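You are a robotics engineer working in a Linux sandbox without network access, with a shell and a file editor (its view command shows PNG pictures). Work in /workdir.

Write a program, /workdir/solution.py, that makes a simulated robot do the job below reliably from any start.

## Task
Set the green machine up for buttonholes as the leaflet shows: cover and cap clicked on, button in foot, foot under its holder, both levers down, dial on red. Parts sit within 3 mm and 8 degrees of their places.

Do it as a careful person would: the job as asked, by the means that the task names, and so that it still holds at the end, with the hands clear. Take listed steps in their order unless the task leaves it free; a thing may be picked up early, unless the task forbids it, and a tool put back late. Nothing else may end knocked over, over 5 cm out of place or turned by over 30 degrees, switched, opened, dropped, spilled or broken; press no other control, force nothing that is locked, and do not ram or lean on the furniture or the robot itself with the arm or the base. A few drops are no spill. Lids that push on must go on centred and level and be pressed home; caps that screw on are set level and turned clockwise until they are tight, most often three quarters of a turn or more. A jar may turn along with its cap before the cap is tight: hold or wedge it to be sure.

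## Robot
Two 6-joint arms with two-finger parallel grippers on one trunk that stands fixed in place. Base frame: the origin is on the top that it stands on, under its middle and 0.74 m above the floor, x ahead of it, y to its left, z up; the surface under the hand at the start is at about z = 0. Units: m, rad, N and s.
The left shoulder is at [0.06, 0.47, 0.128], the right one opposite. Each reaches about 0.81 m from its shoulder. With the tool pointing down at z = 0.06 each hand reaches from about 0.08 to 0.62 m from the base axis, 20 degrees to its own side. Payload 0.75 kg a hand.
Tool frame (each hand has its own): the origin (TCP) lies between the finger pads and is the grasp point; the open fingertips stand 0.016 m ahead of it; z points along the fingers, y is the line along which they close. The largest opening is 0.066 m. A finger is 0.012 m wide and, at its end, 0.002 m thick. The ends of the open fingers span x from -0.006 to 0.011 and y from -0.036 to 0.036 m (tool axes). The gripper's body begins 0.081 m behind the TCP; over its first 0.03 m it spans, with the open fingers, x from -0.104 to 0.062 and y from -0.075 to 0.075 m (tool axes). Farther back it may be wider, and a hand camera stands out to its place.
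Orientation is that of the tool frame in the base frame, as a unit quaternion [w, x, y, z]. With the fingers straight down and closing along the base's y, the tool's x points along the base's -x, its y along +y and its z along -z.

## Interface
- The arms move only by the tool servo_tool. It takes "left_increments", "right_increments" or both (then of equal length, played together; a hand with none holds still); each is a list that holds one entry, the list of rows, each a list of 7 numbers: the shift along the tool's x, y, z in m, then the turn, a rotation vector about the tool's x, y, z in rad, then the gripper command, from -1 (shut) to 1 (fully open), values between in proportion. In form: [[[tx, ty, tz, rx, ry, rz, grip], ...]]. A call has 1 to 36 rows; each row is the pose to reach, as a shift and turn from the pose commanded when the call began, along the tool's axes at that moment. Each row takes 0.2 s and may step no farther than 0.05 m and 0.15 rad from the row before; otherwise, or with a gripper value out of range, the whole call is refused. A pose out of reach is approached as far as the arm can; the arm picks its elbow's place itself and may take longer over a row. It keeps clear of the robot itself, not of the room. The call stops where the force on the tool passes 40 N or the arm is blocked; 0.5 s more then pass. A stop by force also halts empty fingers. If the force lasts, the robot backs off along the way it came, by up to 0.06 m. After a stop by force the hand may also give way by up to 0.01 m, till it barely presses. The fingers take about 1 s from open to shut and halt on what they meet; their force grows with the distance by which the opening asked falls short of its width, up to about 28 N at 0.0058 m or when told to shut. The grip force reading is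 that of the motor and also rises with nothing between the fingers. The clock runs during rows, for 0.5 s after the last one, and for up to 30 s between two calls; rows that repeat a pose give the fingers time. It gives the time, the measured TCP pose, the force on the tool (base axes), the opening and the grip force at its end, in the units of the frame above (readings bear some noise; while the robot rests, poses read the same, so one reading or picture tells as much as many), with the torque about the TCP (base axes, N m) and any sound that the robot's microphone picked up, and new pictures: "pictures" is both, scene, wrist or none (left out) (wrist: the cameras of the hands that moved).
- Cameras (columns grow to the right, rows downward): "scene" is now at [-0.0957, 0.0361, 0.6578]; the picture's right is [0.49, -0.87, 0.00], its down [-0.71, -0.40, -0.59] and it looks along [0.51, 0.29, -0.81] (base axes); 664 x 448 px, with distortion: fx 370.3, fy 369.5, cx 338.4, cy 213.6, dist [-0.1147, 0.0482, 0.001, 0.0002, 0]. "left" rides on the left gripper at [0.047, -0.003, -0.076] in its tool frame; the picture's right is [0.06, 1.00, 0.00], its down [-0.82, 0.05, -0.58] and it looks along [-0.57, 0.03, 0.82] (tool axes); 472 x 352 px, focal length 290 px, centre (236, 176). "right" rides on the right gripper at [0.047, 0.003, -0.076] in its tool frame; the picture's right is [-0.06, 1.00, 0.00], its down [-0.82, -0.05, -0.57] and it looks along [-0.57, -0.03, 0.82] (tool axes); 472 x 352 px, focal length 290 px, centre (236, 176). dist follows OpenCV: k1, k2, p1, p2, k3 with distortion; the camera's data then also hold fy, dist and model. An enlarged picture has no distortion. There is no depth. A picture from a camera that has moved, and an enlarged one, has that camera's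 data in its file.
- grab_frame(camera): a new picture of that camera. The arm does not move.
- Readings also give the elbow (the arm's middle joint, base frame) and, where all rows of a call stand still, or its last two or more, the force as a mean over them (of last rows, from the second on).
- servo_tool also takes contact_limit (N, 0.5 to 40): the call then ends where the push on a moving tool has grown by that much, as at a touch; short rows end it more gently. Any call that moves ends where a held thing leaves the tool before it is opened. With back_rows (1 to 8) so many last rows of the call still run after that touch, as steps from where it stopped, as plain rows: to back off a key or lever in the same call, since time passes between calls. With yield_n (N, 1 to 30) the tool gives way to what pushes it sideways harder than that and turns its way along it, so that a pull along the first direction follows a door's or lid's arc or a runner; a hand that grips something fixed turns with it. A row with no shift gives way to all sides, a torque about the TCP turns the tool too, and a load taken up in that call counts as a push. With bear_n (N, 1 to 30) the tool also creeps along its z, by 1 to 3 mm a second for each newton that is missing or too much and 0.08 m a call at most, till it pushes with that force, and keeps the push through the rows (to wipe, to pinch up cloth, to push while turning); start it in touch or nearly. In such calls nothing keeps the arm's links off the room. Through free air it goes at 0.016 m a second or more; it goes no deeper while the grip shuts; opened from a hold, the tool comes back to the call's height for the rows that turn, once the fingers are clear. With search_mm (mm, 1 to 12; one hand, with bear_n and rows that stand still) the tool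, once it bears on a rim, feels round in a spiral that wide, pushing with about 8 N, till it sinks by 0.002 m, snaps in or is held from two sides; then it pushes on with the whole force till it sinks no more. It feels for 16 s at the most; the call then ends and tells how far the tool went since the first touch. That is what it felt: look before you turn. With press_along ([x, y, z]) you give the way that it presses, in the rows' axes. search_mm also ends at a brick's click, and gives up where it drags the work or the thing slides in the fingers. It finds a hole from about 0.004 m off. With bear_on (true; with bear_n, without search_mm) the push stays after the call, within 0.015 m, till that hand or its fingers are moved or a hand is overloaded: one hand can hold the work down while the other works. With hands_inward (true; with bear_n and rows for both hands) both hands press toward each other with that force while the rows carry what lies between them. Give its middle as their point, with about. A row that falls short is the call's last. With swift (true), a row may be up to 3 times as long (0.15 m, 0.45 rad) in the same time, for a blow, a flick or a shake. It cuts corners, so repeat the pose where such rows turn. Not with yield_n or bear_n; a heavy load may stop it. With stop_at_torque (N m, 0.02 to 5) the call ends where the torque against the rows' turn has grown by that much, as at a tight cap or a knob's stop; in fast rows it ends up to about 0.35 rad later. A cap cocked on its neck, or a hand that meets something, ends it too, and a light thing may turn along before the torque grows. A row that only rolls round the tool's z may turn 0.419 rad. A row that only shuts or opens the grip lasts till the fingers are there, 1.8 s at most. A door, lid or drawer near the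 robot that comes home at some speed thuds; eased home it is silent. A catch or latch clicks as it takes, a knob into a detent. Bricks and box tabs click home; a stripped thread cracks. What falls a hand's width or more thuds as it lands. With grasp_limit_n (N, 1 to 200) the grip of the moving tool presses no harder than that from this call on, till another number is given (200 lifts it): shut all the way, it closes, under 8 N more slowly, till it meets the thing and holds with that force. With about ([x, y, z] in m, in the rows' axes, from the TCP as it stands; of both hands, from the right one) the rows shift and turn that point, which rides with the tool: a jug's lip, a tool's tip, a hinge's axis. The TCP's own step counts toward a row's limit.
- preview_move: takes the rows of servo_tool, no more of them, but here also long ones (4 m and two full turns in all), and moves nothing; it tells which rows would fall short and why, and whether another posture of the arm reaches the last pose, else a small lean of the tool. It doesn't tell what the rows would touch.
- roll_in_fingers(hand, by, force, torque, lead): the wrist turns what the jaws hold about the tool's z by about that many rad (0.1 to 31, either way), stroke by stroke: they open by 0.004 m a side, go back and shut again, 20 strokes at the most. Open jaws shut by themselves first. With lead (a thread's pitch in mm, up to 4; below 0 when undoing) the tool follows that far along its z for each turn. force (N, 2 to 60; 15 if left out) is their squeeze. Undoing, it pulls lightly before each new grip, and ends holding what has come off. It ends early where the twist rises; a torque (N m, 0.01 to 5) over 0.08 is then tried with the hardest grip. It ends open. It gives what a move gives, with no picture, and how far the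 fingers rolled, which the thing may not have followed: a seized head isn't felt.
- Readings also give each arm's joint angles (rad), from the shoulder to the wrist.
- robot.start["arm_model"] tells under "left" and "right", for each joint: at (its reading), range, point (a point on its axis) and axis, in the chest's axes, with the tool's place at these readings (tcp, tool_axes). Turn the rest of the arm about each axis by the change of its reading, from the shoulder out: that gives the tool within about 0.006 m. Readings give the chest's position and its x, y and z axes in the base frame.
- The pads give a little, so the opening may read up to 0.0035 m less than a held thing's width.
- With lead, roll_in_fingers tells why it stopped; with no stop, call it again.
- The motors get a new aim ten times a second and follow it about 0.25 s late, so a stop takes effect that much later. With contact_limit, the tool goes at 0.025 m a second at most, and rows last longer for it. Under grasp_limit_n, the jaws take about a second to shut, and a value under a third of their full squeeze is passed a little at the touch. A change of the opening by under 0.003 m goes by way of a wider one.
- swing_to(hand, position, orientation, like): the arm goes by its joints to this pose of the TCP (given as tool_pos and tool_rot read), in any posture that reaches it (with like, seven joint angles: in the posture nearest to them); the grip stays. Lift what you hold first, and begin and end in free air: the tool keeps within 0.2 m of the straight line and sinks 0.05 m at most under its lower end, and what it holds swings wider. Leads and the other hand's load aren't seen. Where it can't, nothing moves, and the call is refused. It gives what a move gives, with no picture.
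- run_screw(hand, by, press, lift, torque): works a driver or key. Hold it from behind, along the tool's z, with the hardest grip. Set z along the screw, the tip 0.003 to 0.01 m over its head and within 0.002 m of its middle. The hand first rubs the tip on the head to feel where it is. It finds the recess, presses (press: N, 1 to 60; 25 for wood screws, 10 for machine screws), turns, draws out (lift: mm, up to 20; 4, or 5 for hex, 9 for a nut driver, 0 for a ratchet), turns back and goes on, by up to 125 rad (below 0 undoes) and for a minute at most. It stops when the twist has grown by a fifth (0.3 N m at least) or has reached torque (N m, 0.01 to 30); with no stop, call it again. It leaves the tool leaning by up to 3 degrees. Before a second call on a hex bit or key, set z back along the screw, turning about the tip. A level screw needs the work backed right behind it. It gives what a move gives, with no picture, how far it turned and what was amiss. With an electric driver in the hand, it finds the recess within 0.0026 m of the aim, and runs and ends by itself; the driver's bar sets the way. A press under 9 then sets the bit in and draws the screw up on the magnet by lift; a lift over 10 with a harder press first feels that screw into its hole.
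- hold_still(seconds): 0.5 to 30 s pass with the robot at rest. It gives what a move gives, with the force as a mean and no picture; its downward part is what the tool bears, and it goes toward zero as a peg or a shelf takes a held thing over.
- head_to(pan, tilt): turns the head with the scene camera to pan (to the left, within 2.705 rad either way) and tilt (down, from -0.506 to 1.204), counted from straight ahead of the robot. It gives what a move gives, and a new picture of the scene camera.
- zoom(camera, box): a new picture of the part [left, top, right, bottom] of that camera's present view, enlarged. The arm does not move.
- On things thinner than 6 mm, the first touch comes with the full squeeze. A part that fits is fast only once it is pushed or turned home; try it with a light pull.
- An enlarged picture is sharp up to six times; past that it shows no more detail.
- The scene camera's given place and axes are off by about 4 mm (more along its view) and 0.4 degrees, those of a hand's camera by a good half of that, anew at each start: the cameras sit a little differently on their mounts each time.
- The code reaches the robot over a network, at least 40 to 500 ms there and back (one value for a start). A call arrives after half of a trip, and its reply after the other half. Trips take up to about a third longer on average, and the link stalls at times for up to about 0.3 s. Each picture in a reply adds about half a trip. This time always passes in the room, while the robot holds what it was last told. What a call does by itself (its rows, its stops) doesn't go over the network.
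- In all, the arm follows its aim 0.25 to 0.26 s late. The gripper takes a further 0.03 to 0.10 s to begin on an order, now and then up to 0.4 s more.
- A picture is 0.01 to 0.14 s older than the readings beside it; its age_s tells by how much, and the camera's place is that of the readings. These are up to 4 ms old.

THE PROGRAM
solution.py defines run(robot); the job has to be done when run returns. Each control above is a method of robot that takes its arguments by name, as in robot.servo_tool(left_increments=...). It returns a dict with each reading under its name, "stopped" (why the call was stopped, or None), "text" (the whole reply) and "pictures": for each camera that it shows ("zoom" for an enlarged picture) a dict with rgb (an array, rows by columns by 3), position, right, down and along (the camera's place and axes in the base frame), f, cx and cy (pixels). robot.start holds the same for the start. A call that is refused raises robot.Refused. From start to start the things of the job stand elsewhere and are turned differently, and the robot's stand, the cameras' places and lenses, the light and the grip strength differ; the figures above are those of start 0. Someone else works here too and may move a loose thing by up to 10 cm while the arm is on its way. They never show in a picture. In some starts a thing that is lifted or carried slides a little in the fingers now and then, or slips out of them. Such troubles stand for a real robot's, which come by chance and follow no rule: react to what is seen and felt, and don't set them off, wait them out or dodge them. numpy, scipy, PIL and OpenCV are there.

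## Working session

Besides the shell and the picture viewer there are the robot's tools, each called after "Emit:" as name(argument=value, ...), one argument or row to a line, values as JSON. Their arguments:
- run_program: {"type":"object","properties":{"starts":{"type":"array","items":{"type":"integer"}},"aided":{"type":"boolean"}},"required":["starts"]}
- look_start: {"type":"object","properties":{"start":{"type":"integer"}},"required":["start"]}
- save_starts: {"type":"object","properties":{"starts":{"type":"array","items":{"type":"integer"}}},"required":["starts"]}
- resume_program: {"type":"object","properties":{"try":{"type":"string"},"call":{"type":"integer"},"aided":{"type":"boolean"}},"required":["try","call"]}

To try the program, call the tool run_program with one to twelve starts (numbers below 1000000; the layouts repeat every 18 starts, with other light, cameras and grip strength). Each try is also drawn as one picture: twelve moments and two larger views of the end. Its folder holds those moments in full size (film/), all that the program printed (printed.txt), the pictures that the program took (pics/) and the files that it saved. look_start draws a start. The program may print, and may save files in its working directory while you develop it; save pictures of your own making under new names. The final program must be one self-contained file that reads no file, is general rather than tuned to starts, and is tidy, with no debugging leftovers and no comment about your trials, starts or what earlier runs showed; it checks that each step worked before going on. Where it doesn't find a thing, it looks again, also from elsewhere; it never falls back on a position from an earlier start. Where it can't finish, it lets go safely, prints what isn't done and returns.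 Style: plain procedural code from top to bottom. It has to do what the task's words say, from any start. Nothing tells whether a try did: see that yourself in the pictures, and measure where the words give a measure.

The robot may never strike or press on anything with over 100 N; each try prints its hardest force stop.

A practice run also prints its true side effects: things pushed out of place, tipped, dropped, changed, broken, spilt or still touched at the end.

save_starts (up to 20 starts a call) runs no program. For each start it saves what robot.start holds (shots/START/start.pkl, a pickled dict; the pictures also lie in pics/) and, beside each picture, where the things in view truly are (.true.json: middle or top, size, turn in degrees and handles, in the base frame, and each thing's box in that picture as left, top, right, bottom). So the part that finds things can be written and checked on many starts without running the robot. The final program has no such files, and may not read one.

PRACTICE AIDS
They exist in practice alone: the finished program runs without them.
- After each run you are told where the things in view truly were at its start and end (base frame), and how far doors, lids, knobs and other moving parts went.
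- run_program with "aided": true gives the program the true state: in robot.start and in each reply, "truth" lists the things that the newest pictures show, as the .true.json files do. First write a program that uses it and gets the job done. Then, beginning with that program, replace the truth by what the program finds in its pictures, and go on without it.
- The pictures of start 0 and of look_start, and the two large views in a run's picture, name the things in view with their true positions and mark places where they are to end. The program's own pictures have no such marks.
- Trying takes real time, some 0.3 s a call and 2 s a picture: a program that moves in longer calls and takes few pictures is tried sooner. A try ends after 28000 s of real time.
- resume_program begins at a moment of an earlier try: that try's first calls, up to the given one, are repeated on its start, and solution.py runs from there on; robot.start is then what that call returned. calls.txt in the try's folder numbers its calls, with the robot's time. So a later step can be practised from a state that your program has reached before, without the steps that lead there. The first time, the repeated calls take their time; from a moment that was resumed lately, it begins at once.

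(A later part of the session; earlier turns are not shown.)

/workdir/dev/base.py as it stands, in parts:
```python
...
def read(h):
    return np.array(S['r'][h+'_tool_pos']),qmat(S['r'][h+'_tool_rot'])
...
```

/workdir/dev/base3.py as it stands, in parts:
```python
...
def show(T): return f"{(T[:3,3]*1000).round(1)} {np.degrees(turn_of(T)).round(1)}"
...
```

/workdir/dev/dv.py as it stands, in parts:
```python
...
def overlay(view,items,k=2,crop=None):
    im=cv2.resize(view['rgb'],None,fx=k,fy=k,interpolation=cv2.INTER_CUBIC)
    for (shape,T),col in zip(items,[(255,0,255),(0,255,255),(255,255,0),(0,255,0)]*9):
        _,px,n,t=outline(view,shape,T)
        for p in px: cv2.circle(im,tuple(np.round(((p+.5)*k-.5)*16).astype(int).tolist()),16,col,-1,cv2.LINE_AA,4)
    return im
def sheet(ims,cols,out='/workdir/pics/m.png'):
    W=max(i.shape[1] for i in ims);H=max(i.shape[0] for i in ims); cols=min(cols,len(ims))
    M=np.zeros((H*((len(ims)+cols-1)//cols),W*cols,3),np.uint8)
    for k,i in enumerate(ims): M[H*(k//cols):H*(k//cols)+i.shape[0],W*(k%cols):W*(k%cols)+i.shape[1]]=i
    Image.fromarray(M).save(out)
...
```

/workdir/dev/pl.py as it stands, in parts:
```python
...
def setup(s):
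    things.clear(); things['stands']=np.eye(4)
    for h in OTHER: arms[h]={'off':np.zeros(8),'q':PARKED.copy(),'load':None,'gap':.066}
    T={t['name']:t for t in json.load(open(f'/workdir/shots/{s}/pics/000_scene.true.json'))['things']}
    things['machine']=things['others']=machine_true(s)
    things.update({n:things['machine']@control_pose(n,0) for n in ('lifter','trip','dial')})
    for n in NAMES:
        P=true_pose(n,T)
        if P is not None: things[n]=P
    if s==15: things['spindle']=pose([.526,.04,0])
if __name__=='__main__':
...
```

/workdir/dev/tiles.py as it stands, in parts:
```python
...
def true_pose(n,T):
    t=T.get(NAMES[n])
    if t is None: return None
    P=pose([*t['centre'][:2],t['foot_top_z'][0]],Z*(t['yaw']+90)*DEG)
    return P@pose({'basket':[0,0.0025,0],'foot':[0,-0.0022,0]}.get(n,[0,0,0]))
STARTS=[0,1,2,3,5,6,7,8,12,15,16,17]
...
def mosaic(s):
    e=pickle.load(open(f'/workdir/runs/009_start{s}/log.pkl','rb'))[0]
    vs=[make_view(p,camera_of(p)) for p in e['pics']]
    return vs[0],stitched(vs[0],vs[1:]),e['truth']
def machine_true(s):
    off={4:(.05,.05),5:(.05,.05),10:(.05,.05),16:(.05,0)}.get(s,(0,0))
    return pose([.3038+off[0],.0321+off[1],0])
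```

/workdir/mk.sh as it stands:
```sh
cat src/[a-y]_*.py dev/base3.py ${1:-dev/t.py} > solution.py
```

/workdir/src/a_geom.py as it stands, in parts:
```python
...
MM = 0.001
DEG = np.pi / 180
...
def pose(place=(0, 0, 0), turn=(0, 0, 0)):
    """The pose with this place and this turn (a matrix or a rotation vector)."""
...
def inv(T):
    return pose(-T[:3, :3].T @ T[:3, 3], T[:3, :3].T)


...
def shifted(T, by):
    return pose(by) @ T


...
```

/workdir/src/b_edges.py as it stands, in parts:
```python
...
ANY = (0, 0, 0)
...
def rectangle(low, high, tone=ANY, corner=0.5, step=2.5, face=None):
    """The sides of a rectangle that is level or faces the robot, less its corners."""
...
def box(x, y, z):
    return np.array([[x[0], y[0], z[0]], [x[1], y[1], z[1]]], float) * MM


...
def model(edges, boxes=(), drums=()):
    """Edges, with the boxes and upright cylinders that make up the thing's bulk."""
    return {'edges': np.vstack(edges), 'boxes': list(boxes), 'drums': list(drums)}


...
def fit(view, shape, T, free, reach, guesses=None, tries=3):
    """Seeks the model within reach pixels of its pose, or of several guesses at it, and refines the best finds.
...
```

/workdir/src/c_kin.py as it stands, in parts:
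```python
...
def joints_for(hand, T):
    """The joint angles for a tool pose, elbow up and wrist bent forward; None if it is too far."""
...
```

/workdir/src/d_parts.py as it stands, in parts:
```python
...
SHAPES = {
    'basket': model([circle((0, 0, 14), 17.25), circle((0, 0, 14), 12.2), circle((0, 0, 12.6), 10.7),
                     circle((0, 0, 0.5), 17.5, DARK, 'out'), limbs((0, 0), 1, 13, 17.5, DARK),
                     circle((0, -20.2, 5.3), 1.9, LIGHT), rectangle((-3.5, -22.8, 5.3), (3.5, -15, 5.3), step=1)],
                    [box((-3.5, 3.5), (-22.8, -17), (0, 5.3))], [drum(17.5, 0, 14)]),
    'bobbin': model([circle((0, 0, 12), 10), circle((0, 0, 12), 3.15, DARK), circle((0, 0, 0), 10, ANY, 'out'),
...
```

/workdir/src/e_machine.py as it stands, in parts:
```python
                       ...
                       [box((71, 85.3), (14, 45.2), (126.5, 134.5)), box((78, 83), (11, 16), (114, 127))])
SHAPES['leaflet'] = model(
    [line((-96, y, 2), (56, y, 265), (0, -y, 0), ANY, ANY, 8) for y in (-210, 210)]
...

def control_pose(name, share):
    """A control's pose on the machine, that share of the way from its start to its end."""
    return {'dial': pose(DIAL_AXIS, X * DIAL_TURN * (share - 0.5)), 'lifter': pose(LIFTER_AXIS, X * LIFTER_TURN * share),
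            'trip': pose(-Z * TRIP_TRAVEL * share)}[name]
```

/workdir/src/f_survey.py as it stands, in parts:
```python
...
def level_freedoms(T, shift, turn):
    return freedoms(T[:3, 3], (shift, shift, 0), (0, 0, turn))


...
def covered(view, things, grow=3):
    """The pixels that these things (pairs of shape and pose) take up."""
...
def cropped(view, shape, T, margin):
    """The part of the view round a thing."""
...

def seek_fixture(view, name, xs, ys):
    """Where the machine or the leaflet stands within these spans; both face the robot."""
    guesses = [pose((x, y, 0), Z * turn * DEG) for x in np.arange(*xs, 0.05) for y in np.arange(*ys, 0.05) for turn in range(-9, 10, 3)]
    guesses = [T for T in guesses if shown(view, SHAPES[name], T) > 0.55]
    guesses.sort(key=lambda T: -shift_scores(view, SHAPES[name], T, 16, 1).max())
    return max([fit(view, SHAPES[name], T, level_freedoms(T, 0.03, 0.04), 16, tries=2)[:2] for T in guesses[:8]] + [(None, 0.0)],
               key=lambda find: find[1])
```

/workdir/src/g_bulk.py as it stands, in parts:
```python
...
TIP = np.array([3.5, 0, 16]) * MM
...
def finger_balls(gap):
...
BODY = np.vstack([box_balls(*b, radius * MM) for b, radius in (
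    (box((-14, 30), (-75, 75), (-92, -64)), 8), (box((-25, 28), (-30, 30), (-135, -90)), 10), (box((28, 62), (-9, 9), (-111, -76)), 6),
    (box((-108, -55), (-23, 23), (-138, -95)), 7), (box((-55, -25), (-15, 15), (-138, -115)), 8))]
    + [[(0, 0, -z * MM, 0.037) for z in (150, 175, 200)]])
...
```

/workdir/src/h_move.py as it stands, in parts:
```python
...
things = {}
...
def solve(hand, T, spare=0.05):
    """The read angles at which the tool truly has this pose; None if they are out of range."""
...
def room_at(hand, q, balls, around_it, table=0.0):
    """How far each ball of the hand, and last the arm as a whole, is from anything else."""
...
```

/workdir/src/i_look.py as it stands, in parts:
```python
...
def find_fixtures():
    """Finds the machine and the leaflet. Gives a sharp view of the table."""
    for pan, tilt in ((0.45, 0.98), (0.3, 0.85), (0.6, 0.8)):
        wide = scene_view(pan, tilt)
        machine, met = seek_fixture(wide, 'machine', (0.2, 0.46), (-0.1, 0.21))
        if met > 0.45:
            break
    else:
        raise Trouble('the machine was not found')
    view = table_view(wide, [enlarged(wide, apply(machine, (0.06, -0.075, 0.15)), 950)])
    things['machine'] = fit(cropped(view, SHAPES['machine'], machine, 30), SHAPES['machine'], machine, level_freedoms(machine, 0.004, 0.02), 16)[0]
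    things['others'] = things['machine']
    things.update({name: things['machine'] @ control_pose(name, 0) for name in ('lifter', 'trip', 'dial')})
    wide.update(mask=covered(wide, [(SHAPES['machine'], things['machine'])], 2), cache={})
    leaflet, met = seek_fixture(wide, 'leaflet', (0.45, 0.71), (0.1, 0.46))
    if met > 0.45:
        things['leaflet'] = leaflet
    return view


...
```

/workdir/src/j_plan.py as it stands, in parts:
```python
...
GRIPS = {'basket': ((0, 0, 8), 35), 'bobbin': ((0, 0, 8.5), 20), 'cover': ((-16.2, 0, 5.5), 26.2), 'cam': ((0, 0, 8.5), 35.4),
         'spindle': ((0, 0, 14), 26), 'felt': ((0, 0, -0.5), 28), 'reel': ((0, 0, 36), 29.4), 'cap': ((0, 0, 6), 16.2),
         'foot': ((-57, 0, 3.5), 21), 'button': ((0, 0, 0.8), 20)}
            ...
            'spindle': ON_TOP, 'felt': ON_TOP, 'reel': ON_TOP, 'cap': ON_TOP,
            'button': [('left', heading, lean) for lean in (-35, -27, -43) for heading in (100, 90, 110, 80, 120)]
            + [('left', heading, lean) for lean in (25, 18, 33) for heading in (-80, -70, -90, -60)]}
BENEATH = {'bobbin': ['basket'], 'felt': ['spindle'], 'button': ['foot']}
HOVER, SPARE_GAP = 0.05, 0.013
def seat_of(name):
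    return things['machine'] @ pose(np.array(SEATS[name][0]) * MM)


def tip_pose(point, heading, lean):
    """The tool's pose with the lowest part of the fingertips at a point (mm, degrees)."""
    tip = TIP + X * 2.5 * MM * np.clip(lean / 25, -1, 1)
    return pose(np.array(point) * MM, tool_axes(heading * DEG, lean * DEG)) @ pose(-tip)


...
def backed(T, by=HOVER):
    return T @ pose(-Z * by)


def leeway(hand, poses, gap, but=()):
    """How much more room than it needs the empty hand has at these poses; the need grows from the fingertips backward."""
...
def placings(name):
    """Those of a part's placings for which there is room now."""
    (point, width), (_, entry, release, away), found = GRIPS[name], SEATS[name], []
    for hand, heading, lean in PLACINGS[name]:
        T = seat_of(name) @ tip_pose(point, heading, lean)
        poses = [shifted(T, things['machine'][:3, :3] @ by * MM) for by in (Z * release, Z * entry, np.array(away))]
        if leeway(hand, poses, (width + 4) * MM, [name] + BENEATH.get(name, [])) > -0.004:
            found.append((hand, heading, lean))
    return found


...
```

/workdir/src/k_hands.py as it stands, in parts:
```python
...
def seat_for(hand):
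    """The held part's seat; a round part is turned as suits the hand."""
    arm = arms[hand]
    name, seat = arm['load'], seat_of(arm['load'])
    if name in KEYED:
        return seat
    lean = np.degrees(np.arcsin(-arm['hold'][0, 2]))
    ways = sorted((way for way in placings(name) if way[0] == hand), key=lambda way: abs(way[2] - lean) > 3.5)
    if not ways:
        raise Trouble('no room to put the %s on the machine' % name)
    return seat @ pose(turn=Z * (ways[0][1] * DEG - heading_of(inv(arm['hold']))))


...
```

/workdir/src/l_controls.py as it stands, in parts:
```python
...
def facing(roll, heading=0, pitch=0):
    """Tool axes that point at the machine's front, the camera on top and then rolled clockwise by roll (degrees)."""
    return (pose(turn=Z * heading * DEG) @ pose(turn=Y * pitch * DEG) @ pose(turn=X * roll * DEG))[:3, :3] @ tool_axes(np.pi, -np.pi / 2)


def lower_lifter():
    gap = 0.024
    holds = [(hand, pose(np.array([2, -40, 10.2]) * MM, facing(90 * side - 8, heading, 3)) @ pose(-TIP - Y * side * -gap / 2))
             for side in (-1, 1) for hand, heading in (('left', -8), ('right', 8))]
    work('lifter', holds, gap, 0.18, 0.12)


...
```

```bash
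cd /workdir/dev; cat > why.py <<'E'
from pl import *
def why(hand,poses,gap,but=()):
    out=(1,)
    for k,T in enumerate(poses):
        q=solve(hand,T,0.1)
        if q is None or q[2]<.5: return (-.099,'ik',k,joints_for(hand,T))
        balls=np.vstack([BODY,finger_balls(gap)]); need=np.r_[np.clip(0.14*(0.01-balls[:,2]),0,0.01),0.01]
        for n,P in things.items():
            if n in but: continue
            r=room_at(hand,q,balls,[(SHAPES[n],P)],-0.007)-need; i=r.argmin()
            out=min(out,(r[i],n,k,tuple((balls[i,:3]*1000).round().tolist()) if i<len(balls) else 'arm'))
    return out
if __name__=='__main__':
  for s in (0,3,9,11,16,6):
    setup(s)
    for n in GRIPS:
        if n!='button': things[n]=seat_of(n)
    print('start',s,show(inv(things['machine'])@things['leaflet']))
    for lean in (-55,-45,-35,-25,-15,15,25,35,45):
        row=[]
        for heading in range(60,150,10):
            T=seat_of('button')@tip_pose(GRIPS['button'][0],heading if lean<0 else heading-180,lean)
            w=why('left',[shifted(T,np.array(b)*MM) for b in ((0,0,3.5),(0,15,28))],0.024,['button','foot'])
            row.append(f'{w[0]*1000:4.0f}{w[1][:2]}')
        print(lean,' '.join(row))
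  gap=.024
  for side in (-1,1):
    for hand,heading in (('left',-8),('right',8)):
        hold=pose(np.array([2,-40,10.2])*MM,facing(90*side-8,heading,3))@pose(-TIP-Y*side*-gap/2)
        P=[things['machine']@control_pose('lifter',s)@hold for s in (0,.5,1)]
        print(side,hand,why(hand,P,gap,['lifter']),P[0][:3,:3].round(1).tolist(),(P[0][:3,3]*1000).round())
E
python why.py
```

```text
start 0 [273.2 266.9   0. ] [ 0.  0. -1.]
-55  -22le   -5le    0tr   -7tr  -16tr  -18tr  -99ik  -99ik  -99ik
-45  -13le    5tr   -0tr   -7tr  -16tr  -21ma  -33ma  -99ik  -48ma
-35    4le    2tr   -2tr   -9ma  -22ma  -35ma  -39ma  -99ik  -50ma
-25    0ma   -7ma  -15ma  -24ma  -36ma  -43ma  -47ma  -99ik  -49ma
-15  -13ma  -21ma  -29ma  -38ma  -46ma  -44ma  -46ma  -99ik  -48ma
15  -30ma  -20ma  -21ma  -30ma  -42ma  -48ma  -48ma  -48ma  -51ma
25  -18ma  -12ma   -7ma  -16ma  -28ma  -39ma  -48ma  -47ma  -49ma
35   -5ma   -2ma   -1tr   -7tr  -17tr  -28ma  -34ma  -43ma  -49ma
45    9ma    5tr   -1tr   -8tr  -16tr  -17tr  -26ma  -99ik  -44ma
start 3 [229.2 214.9   0. ] [0. 0. 4.]
-55  -29le  -28le  -15le   -7tr  -16tr  -18tr  -99ik  -99ik  -99ik
-45  -27le  -22le   -4le   -7tr  -16tr  -21ma  -33ma  -99ik  -48ma
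-35  -22le   -8le   -2tr   -9ma  -22ma  -35ma  -39ma  -99ik  -50ma
-25  -10le   -7ma  -15ma  -24ma  -36ma  -43ma  -47ma  -99ik  -49ma
-15  -13ma  -21ma  -29ma  -38ma  -46ma  -44ma  -46ma  -99ik  -48ma
15  -30ma  -20ma  -21ma  -30ma  -42ma  -48ma  -48ma  -48ma  -51ma
25  -18ma  -12ma   -7ma  -16ma  -28ma  -39ma  -48ma  -47ma  -49ma
35   -9le   -5le   -1tr   -7tr  -17tr  -28ma  -34ma  -43ma  -49ma
45  -21le  -14le  -10le   -8tr  -16tr  -17tr  -26ma  -99ik  -44ma
start 9 [251.2 226.9   0. ] [ 0.  0. -6.]
-55  -29le  -28le  -17le   -8le  -16tr  -18tr  -99ik  -99ik  -99ik
-45  -26le  -17le   -8le   -7tr  -16tr  -21ma  -33ma  -99ik  -48ma
-35  -22le  -14le   -6le   -9ma  -22ma  -35ma  -39ma  -99ik  -50ma
-25   -7le   -7ma  -15ma  -24ma  -36ma  -43ma  -47ma  -99ik  -49ma
-15  -13ma  -21ma  -29ma  -38ma  -46ma  -44ma  -46ma  -99ik  -48ma
15  -30ma  -20ma  -21ma  -30ma  -42ma  -48ma  -48ma  -48ma  -51ma
25  -18ma  -12ma   -7ma  -16ma  -28ma  -39ma  -48ma  -47ma  -49ma
35  -19le  -16le   -7le   -7tr  -17tr  -28ma  -34ma  -43ma  -49ma
45  -25le  -21le  -11le   -8tr  -16tr  -17tr  -26ma  -99ik  -44ma
start 11 [250.2 175.9   0. ] [0. 0. 4.]
-55  -28le  -21le   -1le   -7tr  -16tr  -18tr  -99ik  -99ik  -99ik
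-45  -25le   -7le   -0tr   -7tr  -16tr  -21ma  -33ma  -99ik  -48ma
-35  -12le    2tr   -2tr   -9ma  -22ma  -35ma  -39ma  -99ik  -50ma
-25    0ma   -7ma  -15ma  -24ma  -36ma  -43ma  -47ma  -99ik  -49ma
-15  -13ma  -21ma  -29ma  -38ma  -46ma  -44ma  -46ma  -99ik  -48ma
15  -30ma  -20ma  -21ma  -30ma  -42ma  -48ma  -48ma  -48ma  -51ma
25  -18ma  -12ma   -7ma  -16ma  -28ma  -39ma  -48ma  -47ma  -49ma
35   -5ma   -2ma   -1tr   -7tr  -17tr  -28ma  -34ma  -43ma  -49ma
45   -7le   -3le   -1tr   -8tr  -16tr  -17tr  -26ma  -99ik  -44ma
start 16 [246.2 252.9   0. ] [ 0.  0. -8.]
-55  -29le  -29le  -22le  -17le  -16tr  -18tr  -99ik  -99ik  -99ik
-45  -29le  -25le  -22le  -11le  -16tr  -21ma  -33ma  -38ma  -48ma
-35  -27le  -13le  -15le  -11le  -22ma  -35ma  -39ma  -99ik  -50ma
-25  -99ik   -7ma  -15ma  -24ma  -36ma  -43ma  -47ma  -99ik  -99ik
-15  -99ik  -99ik  -29ma  -38ma  -46ma  -44ma  -46ma  -99ik  -99ik
15  -99ik  -99ik  -21ma  -30ma  -42ma  -48ma  -48ma  -48ma  -51ma
25  -99ik  -12ma   -9le  -16ma  -28ma  -39ma  -48ma  -47ma  -49ma
35  -12le  -18le  -22le  -10le  -17tr  -28ma  -34ma  -43ma  -49ma
45  -23le  -23le  -22le  -11le  -16tr  -17tr  -26ma  -34ma  -44ma
start 6 [239.2 160.9   0. ] [0. 0. 6.]
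-55  -28le  -28le  -10le   -7tr  -16tr  -18tr  -99ik  -99ik  -99ik
-45  -26le  -17le   -0tr   -7tr  -16tr  -21ma  -33ma  -99ik  -48ma
-35  -21le   -2le   -2tr   -9ma  -22ma  -35ma  -39ma  -99ik  -50ma
-25   -3le   -7ma  -15ma  -24ma  -36ma  -43ma  -47ma  -99ik  -49ma
-15  -13ma  -21ma  -29ma  -38ma  -46ma  -44ma  -46ma  -99ik  -48ma
15  -30ma  -20ma  -21ma  -30ma  -42ma  -48ma  -48ma  -48ma  -51ma
25  -18ma  -12ma   -7ma  -16ma  -28ma  -39ma  -48ma  -47ma  -49ma
35   -5ma   -2ma   -1tr   -7tr  -17tr  -28ma  -34ma  -43ma  -49ma
45  -11le   -9le   -3le   -8tr  -16tr  -17tr  -26ma  -99ik  -44ma
-1 left (np.float64(0.0007705343200411542), 'machine', 0, (-4.0, 17.0, 2.0)) [[0.1, 0.1, 1.0], [1.0, 0.1, -0.1], [-0.1, 1.0, -0.1]] [311. -56. 151.]
-1 right (np.float64(-0.005178016976264781), 'machine', 2, (-13.0, -27.0, -46.0)) [[-0.1, 0.0, 1.0], [1.0, 0.1, 0.1], [-0.1, 1.0, -0.1]] [312. -60. 151.]
1 left (np.float64(0.0008602648827357245), 'machine', 0, (8.0, -17.0, 2.0)) [[-0.1, -0.1, 1.0], [-1.0, -0.1, -0.1], [0.1, -1.0, -0.1]] [312. -49. 150.]
1 right (np.float64(-0.009510992977265141), 'machine', 2, (27.0, 27.0, -46.0)) [[0.1, -0.0, 1.0], [-1.0, -0.1, 0.1], [0.1, -1.0, -0.1]] [311. -53. 150.]
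```

```bash
cd /workdir; python - <<'E'
p='src/e_machine.py'; s=open(p).read()
a=s.index("SHAPES['leaflet']"); b=s.index("def control_pose")
s=s[:a]+'''SHAPES['leaflet'] = model([rectangle((0, -210, 2), (0, 210, 306), ANY, 3, 8, ANY)], [box((0, 20), (-210, 210), (0, 306))])
LEAFLET_SLANT = pose((-0.097, 0, 0), Y * 30 * DEG)


'''+s[b:]
open(p,'w').write(s)
p='src/f_survey.py'; s=open(p).read()
s=s.replace("def seek_fixture(view, name, xs, ys):","def seek_fixture(view, name, xs, ys, slant=np.eye(4)):").replace("guesses = [pose((x, y, 0), Z * turn * DEG) for x in np.arange(*xs, 0.05) for y in np.arange(*ys, 0.05) for turn in range(-9, 10, 3)]","guesses = [pose((x, y, 0), Z * turn * DEG) @ slant\n               for x in np.arange(*xs, 0.05) for y in np.arange(*ys, 0.05) for turn in range(-9, 10, 3)]")
open(p,'w').write(s)
p='src/i_look.py'; s=open(p).read()
s=s.replace("(0.45, 0.71), (0.1, 0.46))","(0.45, 0.71), (0.1, 0.46), LEAFLET_SLANT)")
open(p,'w').write(s)
p='dev/pl.py'; s=open(p).read()
s=s.replace("    if s==15:","    if 'leaflet' in things: things['leaflet']=things['leaflet']@LEAFLET_SLANT\n    if s==15:")
open(p,'w').write(s)
E
cd dev; cat > lf.py <<'E'
from tiles import *
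ims=[]
for s in STARTS:
    wide,view,T=mosaic(s); M0=machine_true(s)
    M=seek_fixture(wide,'machine',(0.2,0.46),(-0.1,0.21))[0]
    M=fit(cropped(view,SHAPES['machine'],M,30),SHAPES['machine'],M,level_freedoms(M,.004,.02),16)[0]
    wide.update(mask=covered(wide,[(SHAPES['machine'],M)],2),cache={})
    L,met=seek_fixture(wide,'leaflet',(0.45,0.71),(0.1,0.46),LEAFLET_SLANT); P=true_pose('leaflet',T)
    E=inv(M)@L@inv(LEAFLET_SLANT)
    print(s,round(met,2),show(E),'' if P is None else show(inv(inv(M0)@P)@E)); ims.append(overlay(wide,[(SHAPES['leaflet'],L)],1)[:260,200:620])
sheet(ims,4)
E
(python lf.py > /tmp/a.txt 2>&1 &); cat > w2.py <<'E'
from why import *
for s in (3,9,16):
    setup(s)
    for n in GRIPS:
        if n!='button': things[n]=seat_of(n)
    print('start',s)
    for lean in (-44,-40,-36,-32,-28,-24,24,28,32,36,40):
        row=[]
        for heading in range(55,95,5):
            T=seat_of('button')@tip_pose(GRIPS['button'][0],heading if lean<0 else heading-180,lean)
            w=why('left',[shifted(T,np.array(b)*MM) for b in ((0,0,3.5),(0,15,28))],0.024,['button','foot'])
            row.append(f'{w[0]*1000:4.0f}{w[1][:2]}')
        print(lean,' '.join(row))
gap=.024
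for side in (-1,1):
    hold=pose(np.array([2,-40,10.2])*MM,facing(90*side-8,-8,3))@pose(-TIP-Y*side*-gap/2)
    P=[things['machine']@control_pose('lifter',s)@hold for s in (0,.5,1)]; P=[backed(P[0])]+P+[backed(P[-1])]
    print(side,why('left',P,gap,['lifter']),np.array([joints_for('left',p) for p in P]).round(2))
E
python w2.py; sleep 25; cat /tmp/a.txt
```

```text
start 3
-44  -27le  -27le  -27le  -19le   -8le   -1le   -4tr   -7tr
-40  -26le  -24le  -23le  -13le   -3le   -1tr   -4tr   -8tr
-36  -26le  -26le  -17le   -7le    0tr   -1tr   -4tr   -8ma
-32  -27le  -19le  -10le   -1le   -1ma   -5ma   -9ma  -13ma
-28  -20le  -12le   -4le   -3ma   -7ma  -11ma  -15ma  -19ma
-24  -13le   -5le   -5ma   -8ma  -12ma  -17ma  -21ma  -25ma
24  -22ma  -19ma  -16ma  -12ma   -9ma   -9ma  -13ma  -17ma
28  -16ma  -14ma  -12ma   -9ma   -6ma   -3ma   -7ma  -12ma
32  -10ma   -9ma   -7ma   -5ma   -3ma   -2tr   -4tr   -8tr
36   -9le   -8le   -7le   -5le   -2le   -1tr   -4tr   -7tr
40  -14le  -13le  -11le   -9le   -6le   -2le   -3tr   -7tr
start 9
-44  -26le  -25le  -23le  -16le  -12le   -7le   -4tr   -7tr
-40  -27le  -26le  -17le  -13le   -9le   -5le   -4tr   -8tr
-36  -26le  -22le  -12le  -10le   -6le   -3le   -4tr   -8ma
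-32  -25le  -16le   -9le   -7le   -4le   -5ma   -9ma  -13ma
-28  -18le   -9le   -5le   -4le   -7ma  -11ma  -15ma  -19ma
-24  -12le   -3le   -5ma   -8ma  -12ma  -17ma  -21ma  -25ma
24  -22ma  -19ma  -16ma  -12ma   -9ma   -9ma  -13ma  -17ma
28  -16ma  -14ma  -12ma   -9ma   -6ma   -3ma   -7ma  -12ma
32  -14le  -15le  -14le  -11le   -7le   -3le   -4tr   -8tr
36  -19le  -20le  -17le  -14le  -10le   -6le   -4tr   -7tr
40  -24le  -23le  -20le  -17le  -13le   -8le   -3tr   -7tr
start 16
-44  -99ik  -27le  -27le  -23le  -20le  -20le  -15le  -10le
-40  -99ik  -27le  -26le  -17le  -17le  -18le  -13le   -8le
-36  -99ik  -26le  -22le  -12le  -14le  -15le  -11le   -8ma
-32  -99ik  -26le  -16le   -6le  -10le  -10le   -9le  -13ma
-28  -99ik  -99ik  -10le   -3ma   -7ma  -11ma  -15ma  -19ma
-24  -99ik  -99ik   -5ma   -8ma  -12ma  -17ma  -21ma  -25ma
24  -99ik  -99ik  -16ma  -12ma   -9ma   -9ma  -13ma  -17ma
28  -99ik  -99ik  -12ma   -9ma  -11le  -13le  -10le  -12ma
32  -99ik  -10le  -11le  -14le  -14le  -16le  -12le   -8tr
36  -99ik  -16le  -16le  -19le  -17le  -19le  -14le   -8le
40  -99ik  -20le  -20le  -24le  -21le  -21le  -16le  -10le
-1 (np.float64(0.0007705343200410961), 'machine', 1, (-4.0, 17.0, 2.0)) [[-1.46  0.7   1.42  1.66  1.33 -0.69]
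 [-1.37  0.74  1.34  1.7   1.25 -0.66]
 [-1.37  0.77  1.32  1.63  1.25 -0.17]
 [-1.37  0.78  1.33  1.57  1.29  0.3 ]
 [-1.46  0.74  1.39  1.52  1.37  0.28]]
1 (np.float64(0.0008602648827356594), 'machine', 1, (8.0, -17.0, 2.0)) [[-1.46  0.68  1.46  1.66  1.33  2.43]
 [-1.36  0.73  1.38  1.71  1.24  2.45]
 [-1.36  0.74  1.36  1.63  1.25  2.95]
 [-1.36  0.76  1.36  1.57  1.29 -2.85]
 [-1.46  0.72  1.41  1.52  1.37 -2.86]]
```

```bash
cd /workdir/dev; cat /tmp/a.txt; cat > w2.py <<'E'
from why import *
setup(2); gap=.024
for n in GRIPS:
    if n!='button': things[n]=seat_of(n)
for side in (-1,1):
  for hand,hd in (('left',-8),('left',0),('right',0)):
    hold=pose(np.array([2,-40,10.2])*MM,facing(90*side-8,hd,3))@pose(-TIP-Y*side*-gap/2)
    P=[things['machine']@control_pose('lifter',s)@hold for s in (0,.5,1)]; P=[backed(P[0])]+P+[backed(P[-1])]
    print(side,hand,hd,why(hand,P,gap,['lifter']),np.array([joints_for(hand,p) for p in P])[[0,-1]].round(2).tolist())
E
python w2.py
```

```text
-1 left -8 (np.float64(-0.010470356446916572), 'stands', 4, 'arm') [[-1.56, 0.69, 1.44, 1.6, 1.42, -0.69], [-1.56, 0.73, 1.4, 1.47, 1.46, 0.27]]
-1 left 0 (np.float64(-0.012309131579776712), 'stands', 0, 'arm') [[-1.57, 0.8, 1.21, 1.53, 1.55, -0.59], [-1.57, 0.85, 1.28, 1.52, 1.59, 0.26]]
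-1 right 0 (np.float64(0.0003680679824418856), 'machine', 1, (-4.0, 17.0, 2.0)) [[1.57, 0.48, 1.84, -1.54, 1.53, -2.54], [1.57, 0.6, 1.8, -1.59, 1.52, -1.49]]
1 left -8 (np.float64(-0.009422741617257561), 'stands', 4, 'arm') [[-1.56, 0.67, 1.48, 1.61, 1.42, 2.43], [-1.56, 0.71, 1.43, 1.47, 1.45, -2.88]]
1 left 0 (-0.099, 'ik', 2, array([-1.472,  0.828,  1.249,  1.566,  1.483,  2.978])) [[-1.57, 0.78, 1.26, 1.53, 1.54, 2.53], [-1.57, 0.83, 1.31, 1.52, 1.59, -2.89]]
1 right 0 (np.float64(-0.0016317886023902804), 'machine', 3, (27.0, 27.0, -46.0)) [[1.57, 0.5, 1.8, -1.53, 1.53, 0.59], [1.57, 0.6, 1.78, -1.58, 1.52, 1.63]]
```

```bash
cd /workdir; cat /tmp/a.txt; python - <<'E'
p='src/l_controls.py'; s=open(p).read()
s=s.replace("for hand, heading in (('left', -8), ('right', 8))]","for hand, heading in (('right', 0), ('right', -5), ('left', -12))]")
open(p,'w').write(s)
p='src/j_plan.py'; s=open(p).read()
a=s.index("            'button': [('left'"); b=s.index("BENEATH =")
s=s[:a]+"""            'button': [('left', heading, lean) for lean in (-35, -32, -29, -26) for heading in (60, 65, 70, 75, 80)]}
"""+s[b:]
s=s.replace('''        if leeway(hand, poses, (width + 4) * MM, [name] + BENEATH.get(name, [])) > -0.004:
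            found.append((hand, heading, lean))
    return found''','''        found.append((min(leeway(hand, poses, (width + 4) * MM, [name] + BENEATH.get(name, [])), 0), (hand, heading, lean)))
    least = max(max(room for room, _ in found) - 0.0012, -0.008)
    return [way for room, way in found if room >= least]''')
s=s.replace("Those of a part's placings for which there is room now.","Those of a part's placings for which there is most room now.")
open(p,'w').write(s)
p='src/k_hands.py'; s=open(p).read()
s=s.replace("key=lambda way: abs(way[2] - lean) > 3.5)","key=lambda way: max(abs(way[2] - lean), 1.5))")
open(p,'w').write(s)
E
sh mk.sh; cd dev; python pl.py 1 9 16
```

```text
1 basket[1]l-12>(0.22,0.21,45) bobbin[2]l-35 cover[3]l-35 cam[20]l-35 spindle[12]l-12>(0.19,-0.03,120) felt[12]l-12>(0.19,-0.03,-150) reel[12]l-12>(0.19,-0.03,0) cap[12]r-25 foot[1]X button[9]l-35 62s
9 basket[1]l-35 bobbin[1]l-35 cover[3]l-35 cam[20]l-35 spindle[12]r-25 felt[12]l-12>(0.19,-0.03,120) reel[12]r-25 cap[12]r-32 foot[1]X button[2]l-35 25s
16 basket[1]l-12>(0.25,0.21,0) bobbin[2]l-35 cover[3]l-35 cam[15]l-42 spindle[12]l-12>(0.19,-0.09,90) felt[12]l-12>(0.19,-0.09,0) reel[12]r-25 cap[12]r-25 foot[1]X button[1]l-29 26s
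```

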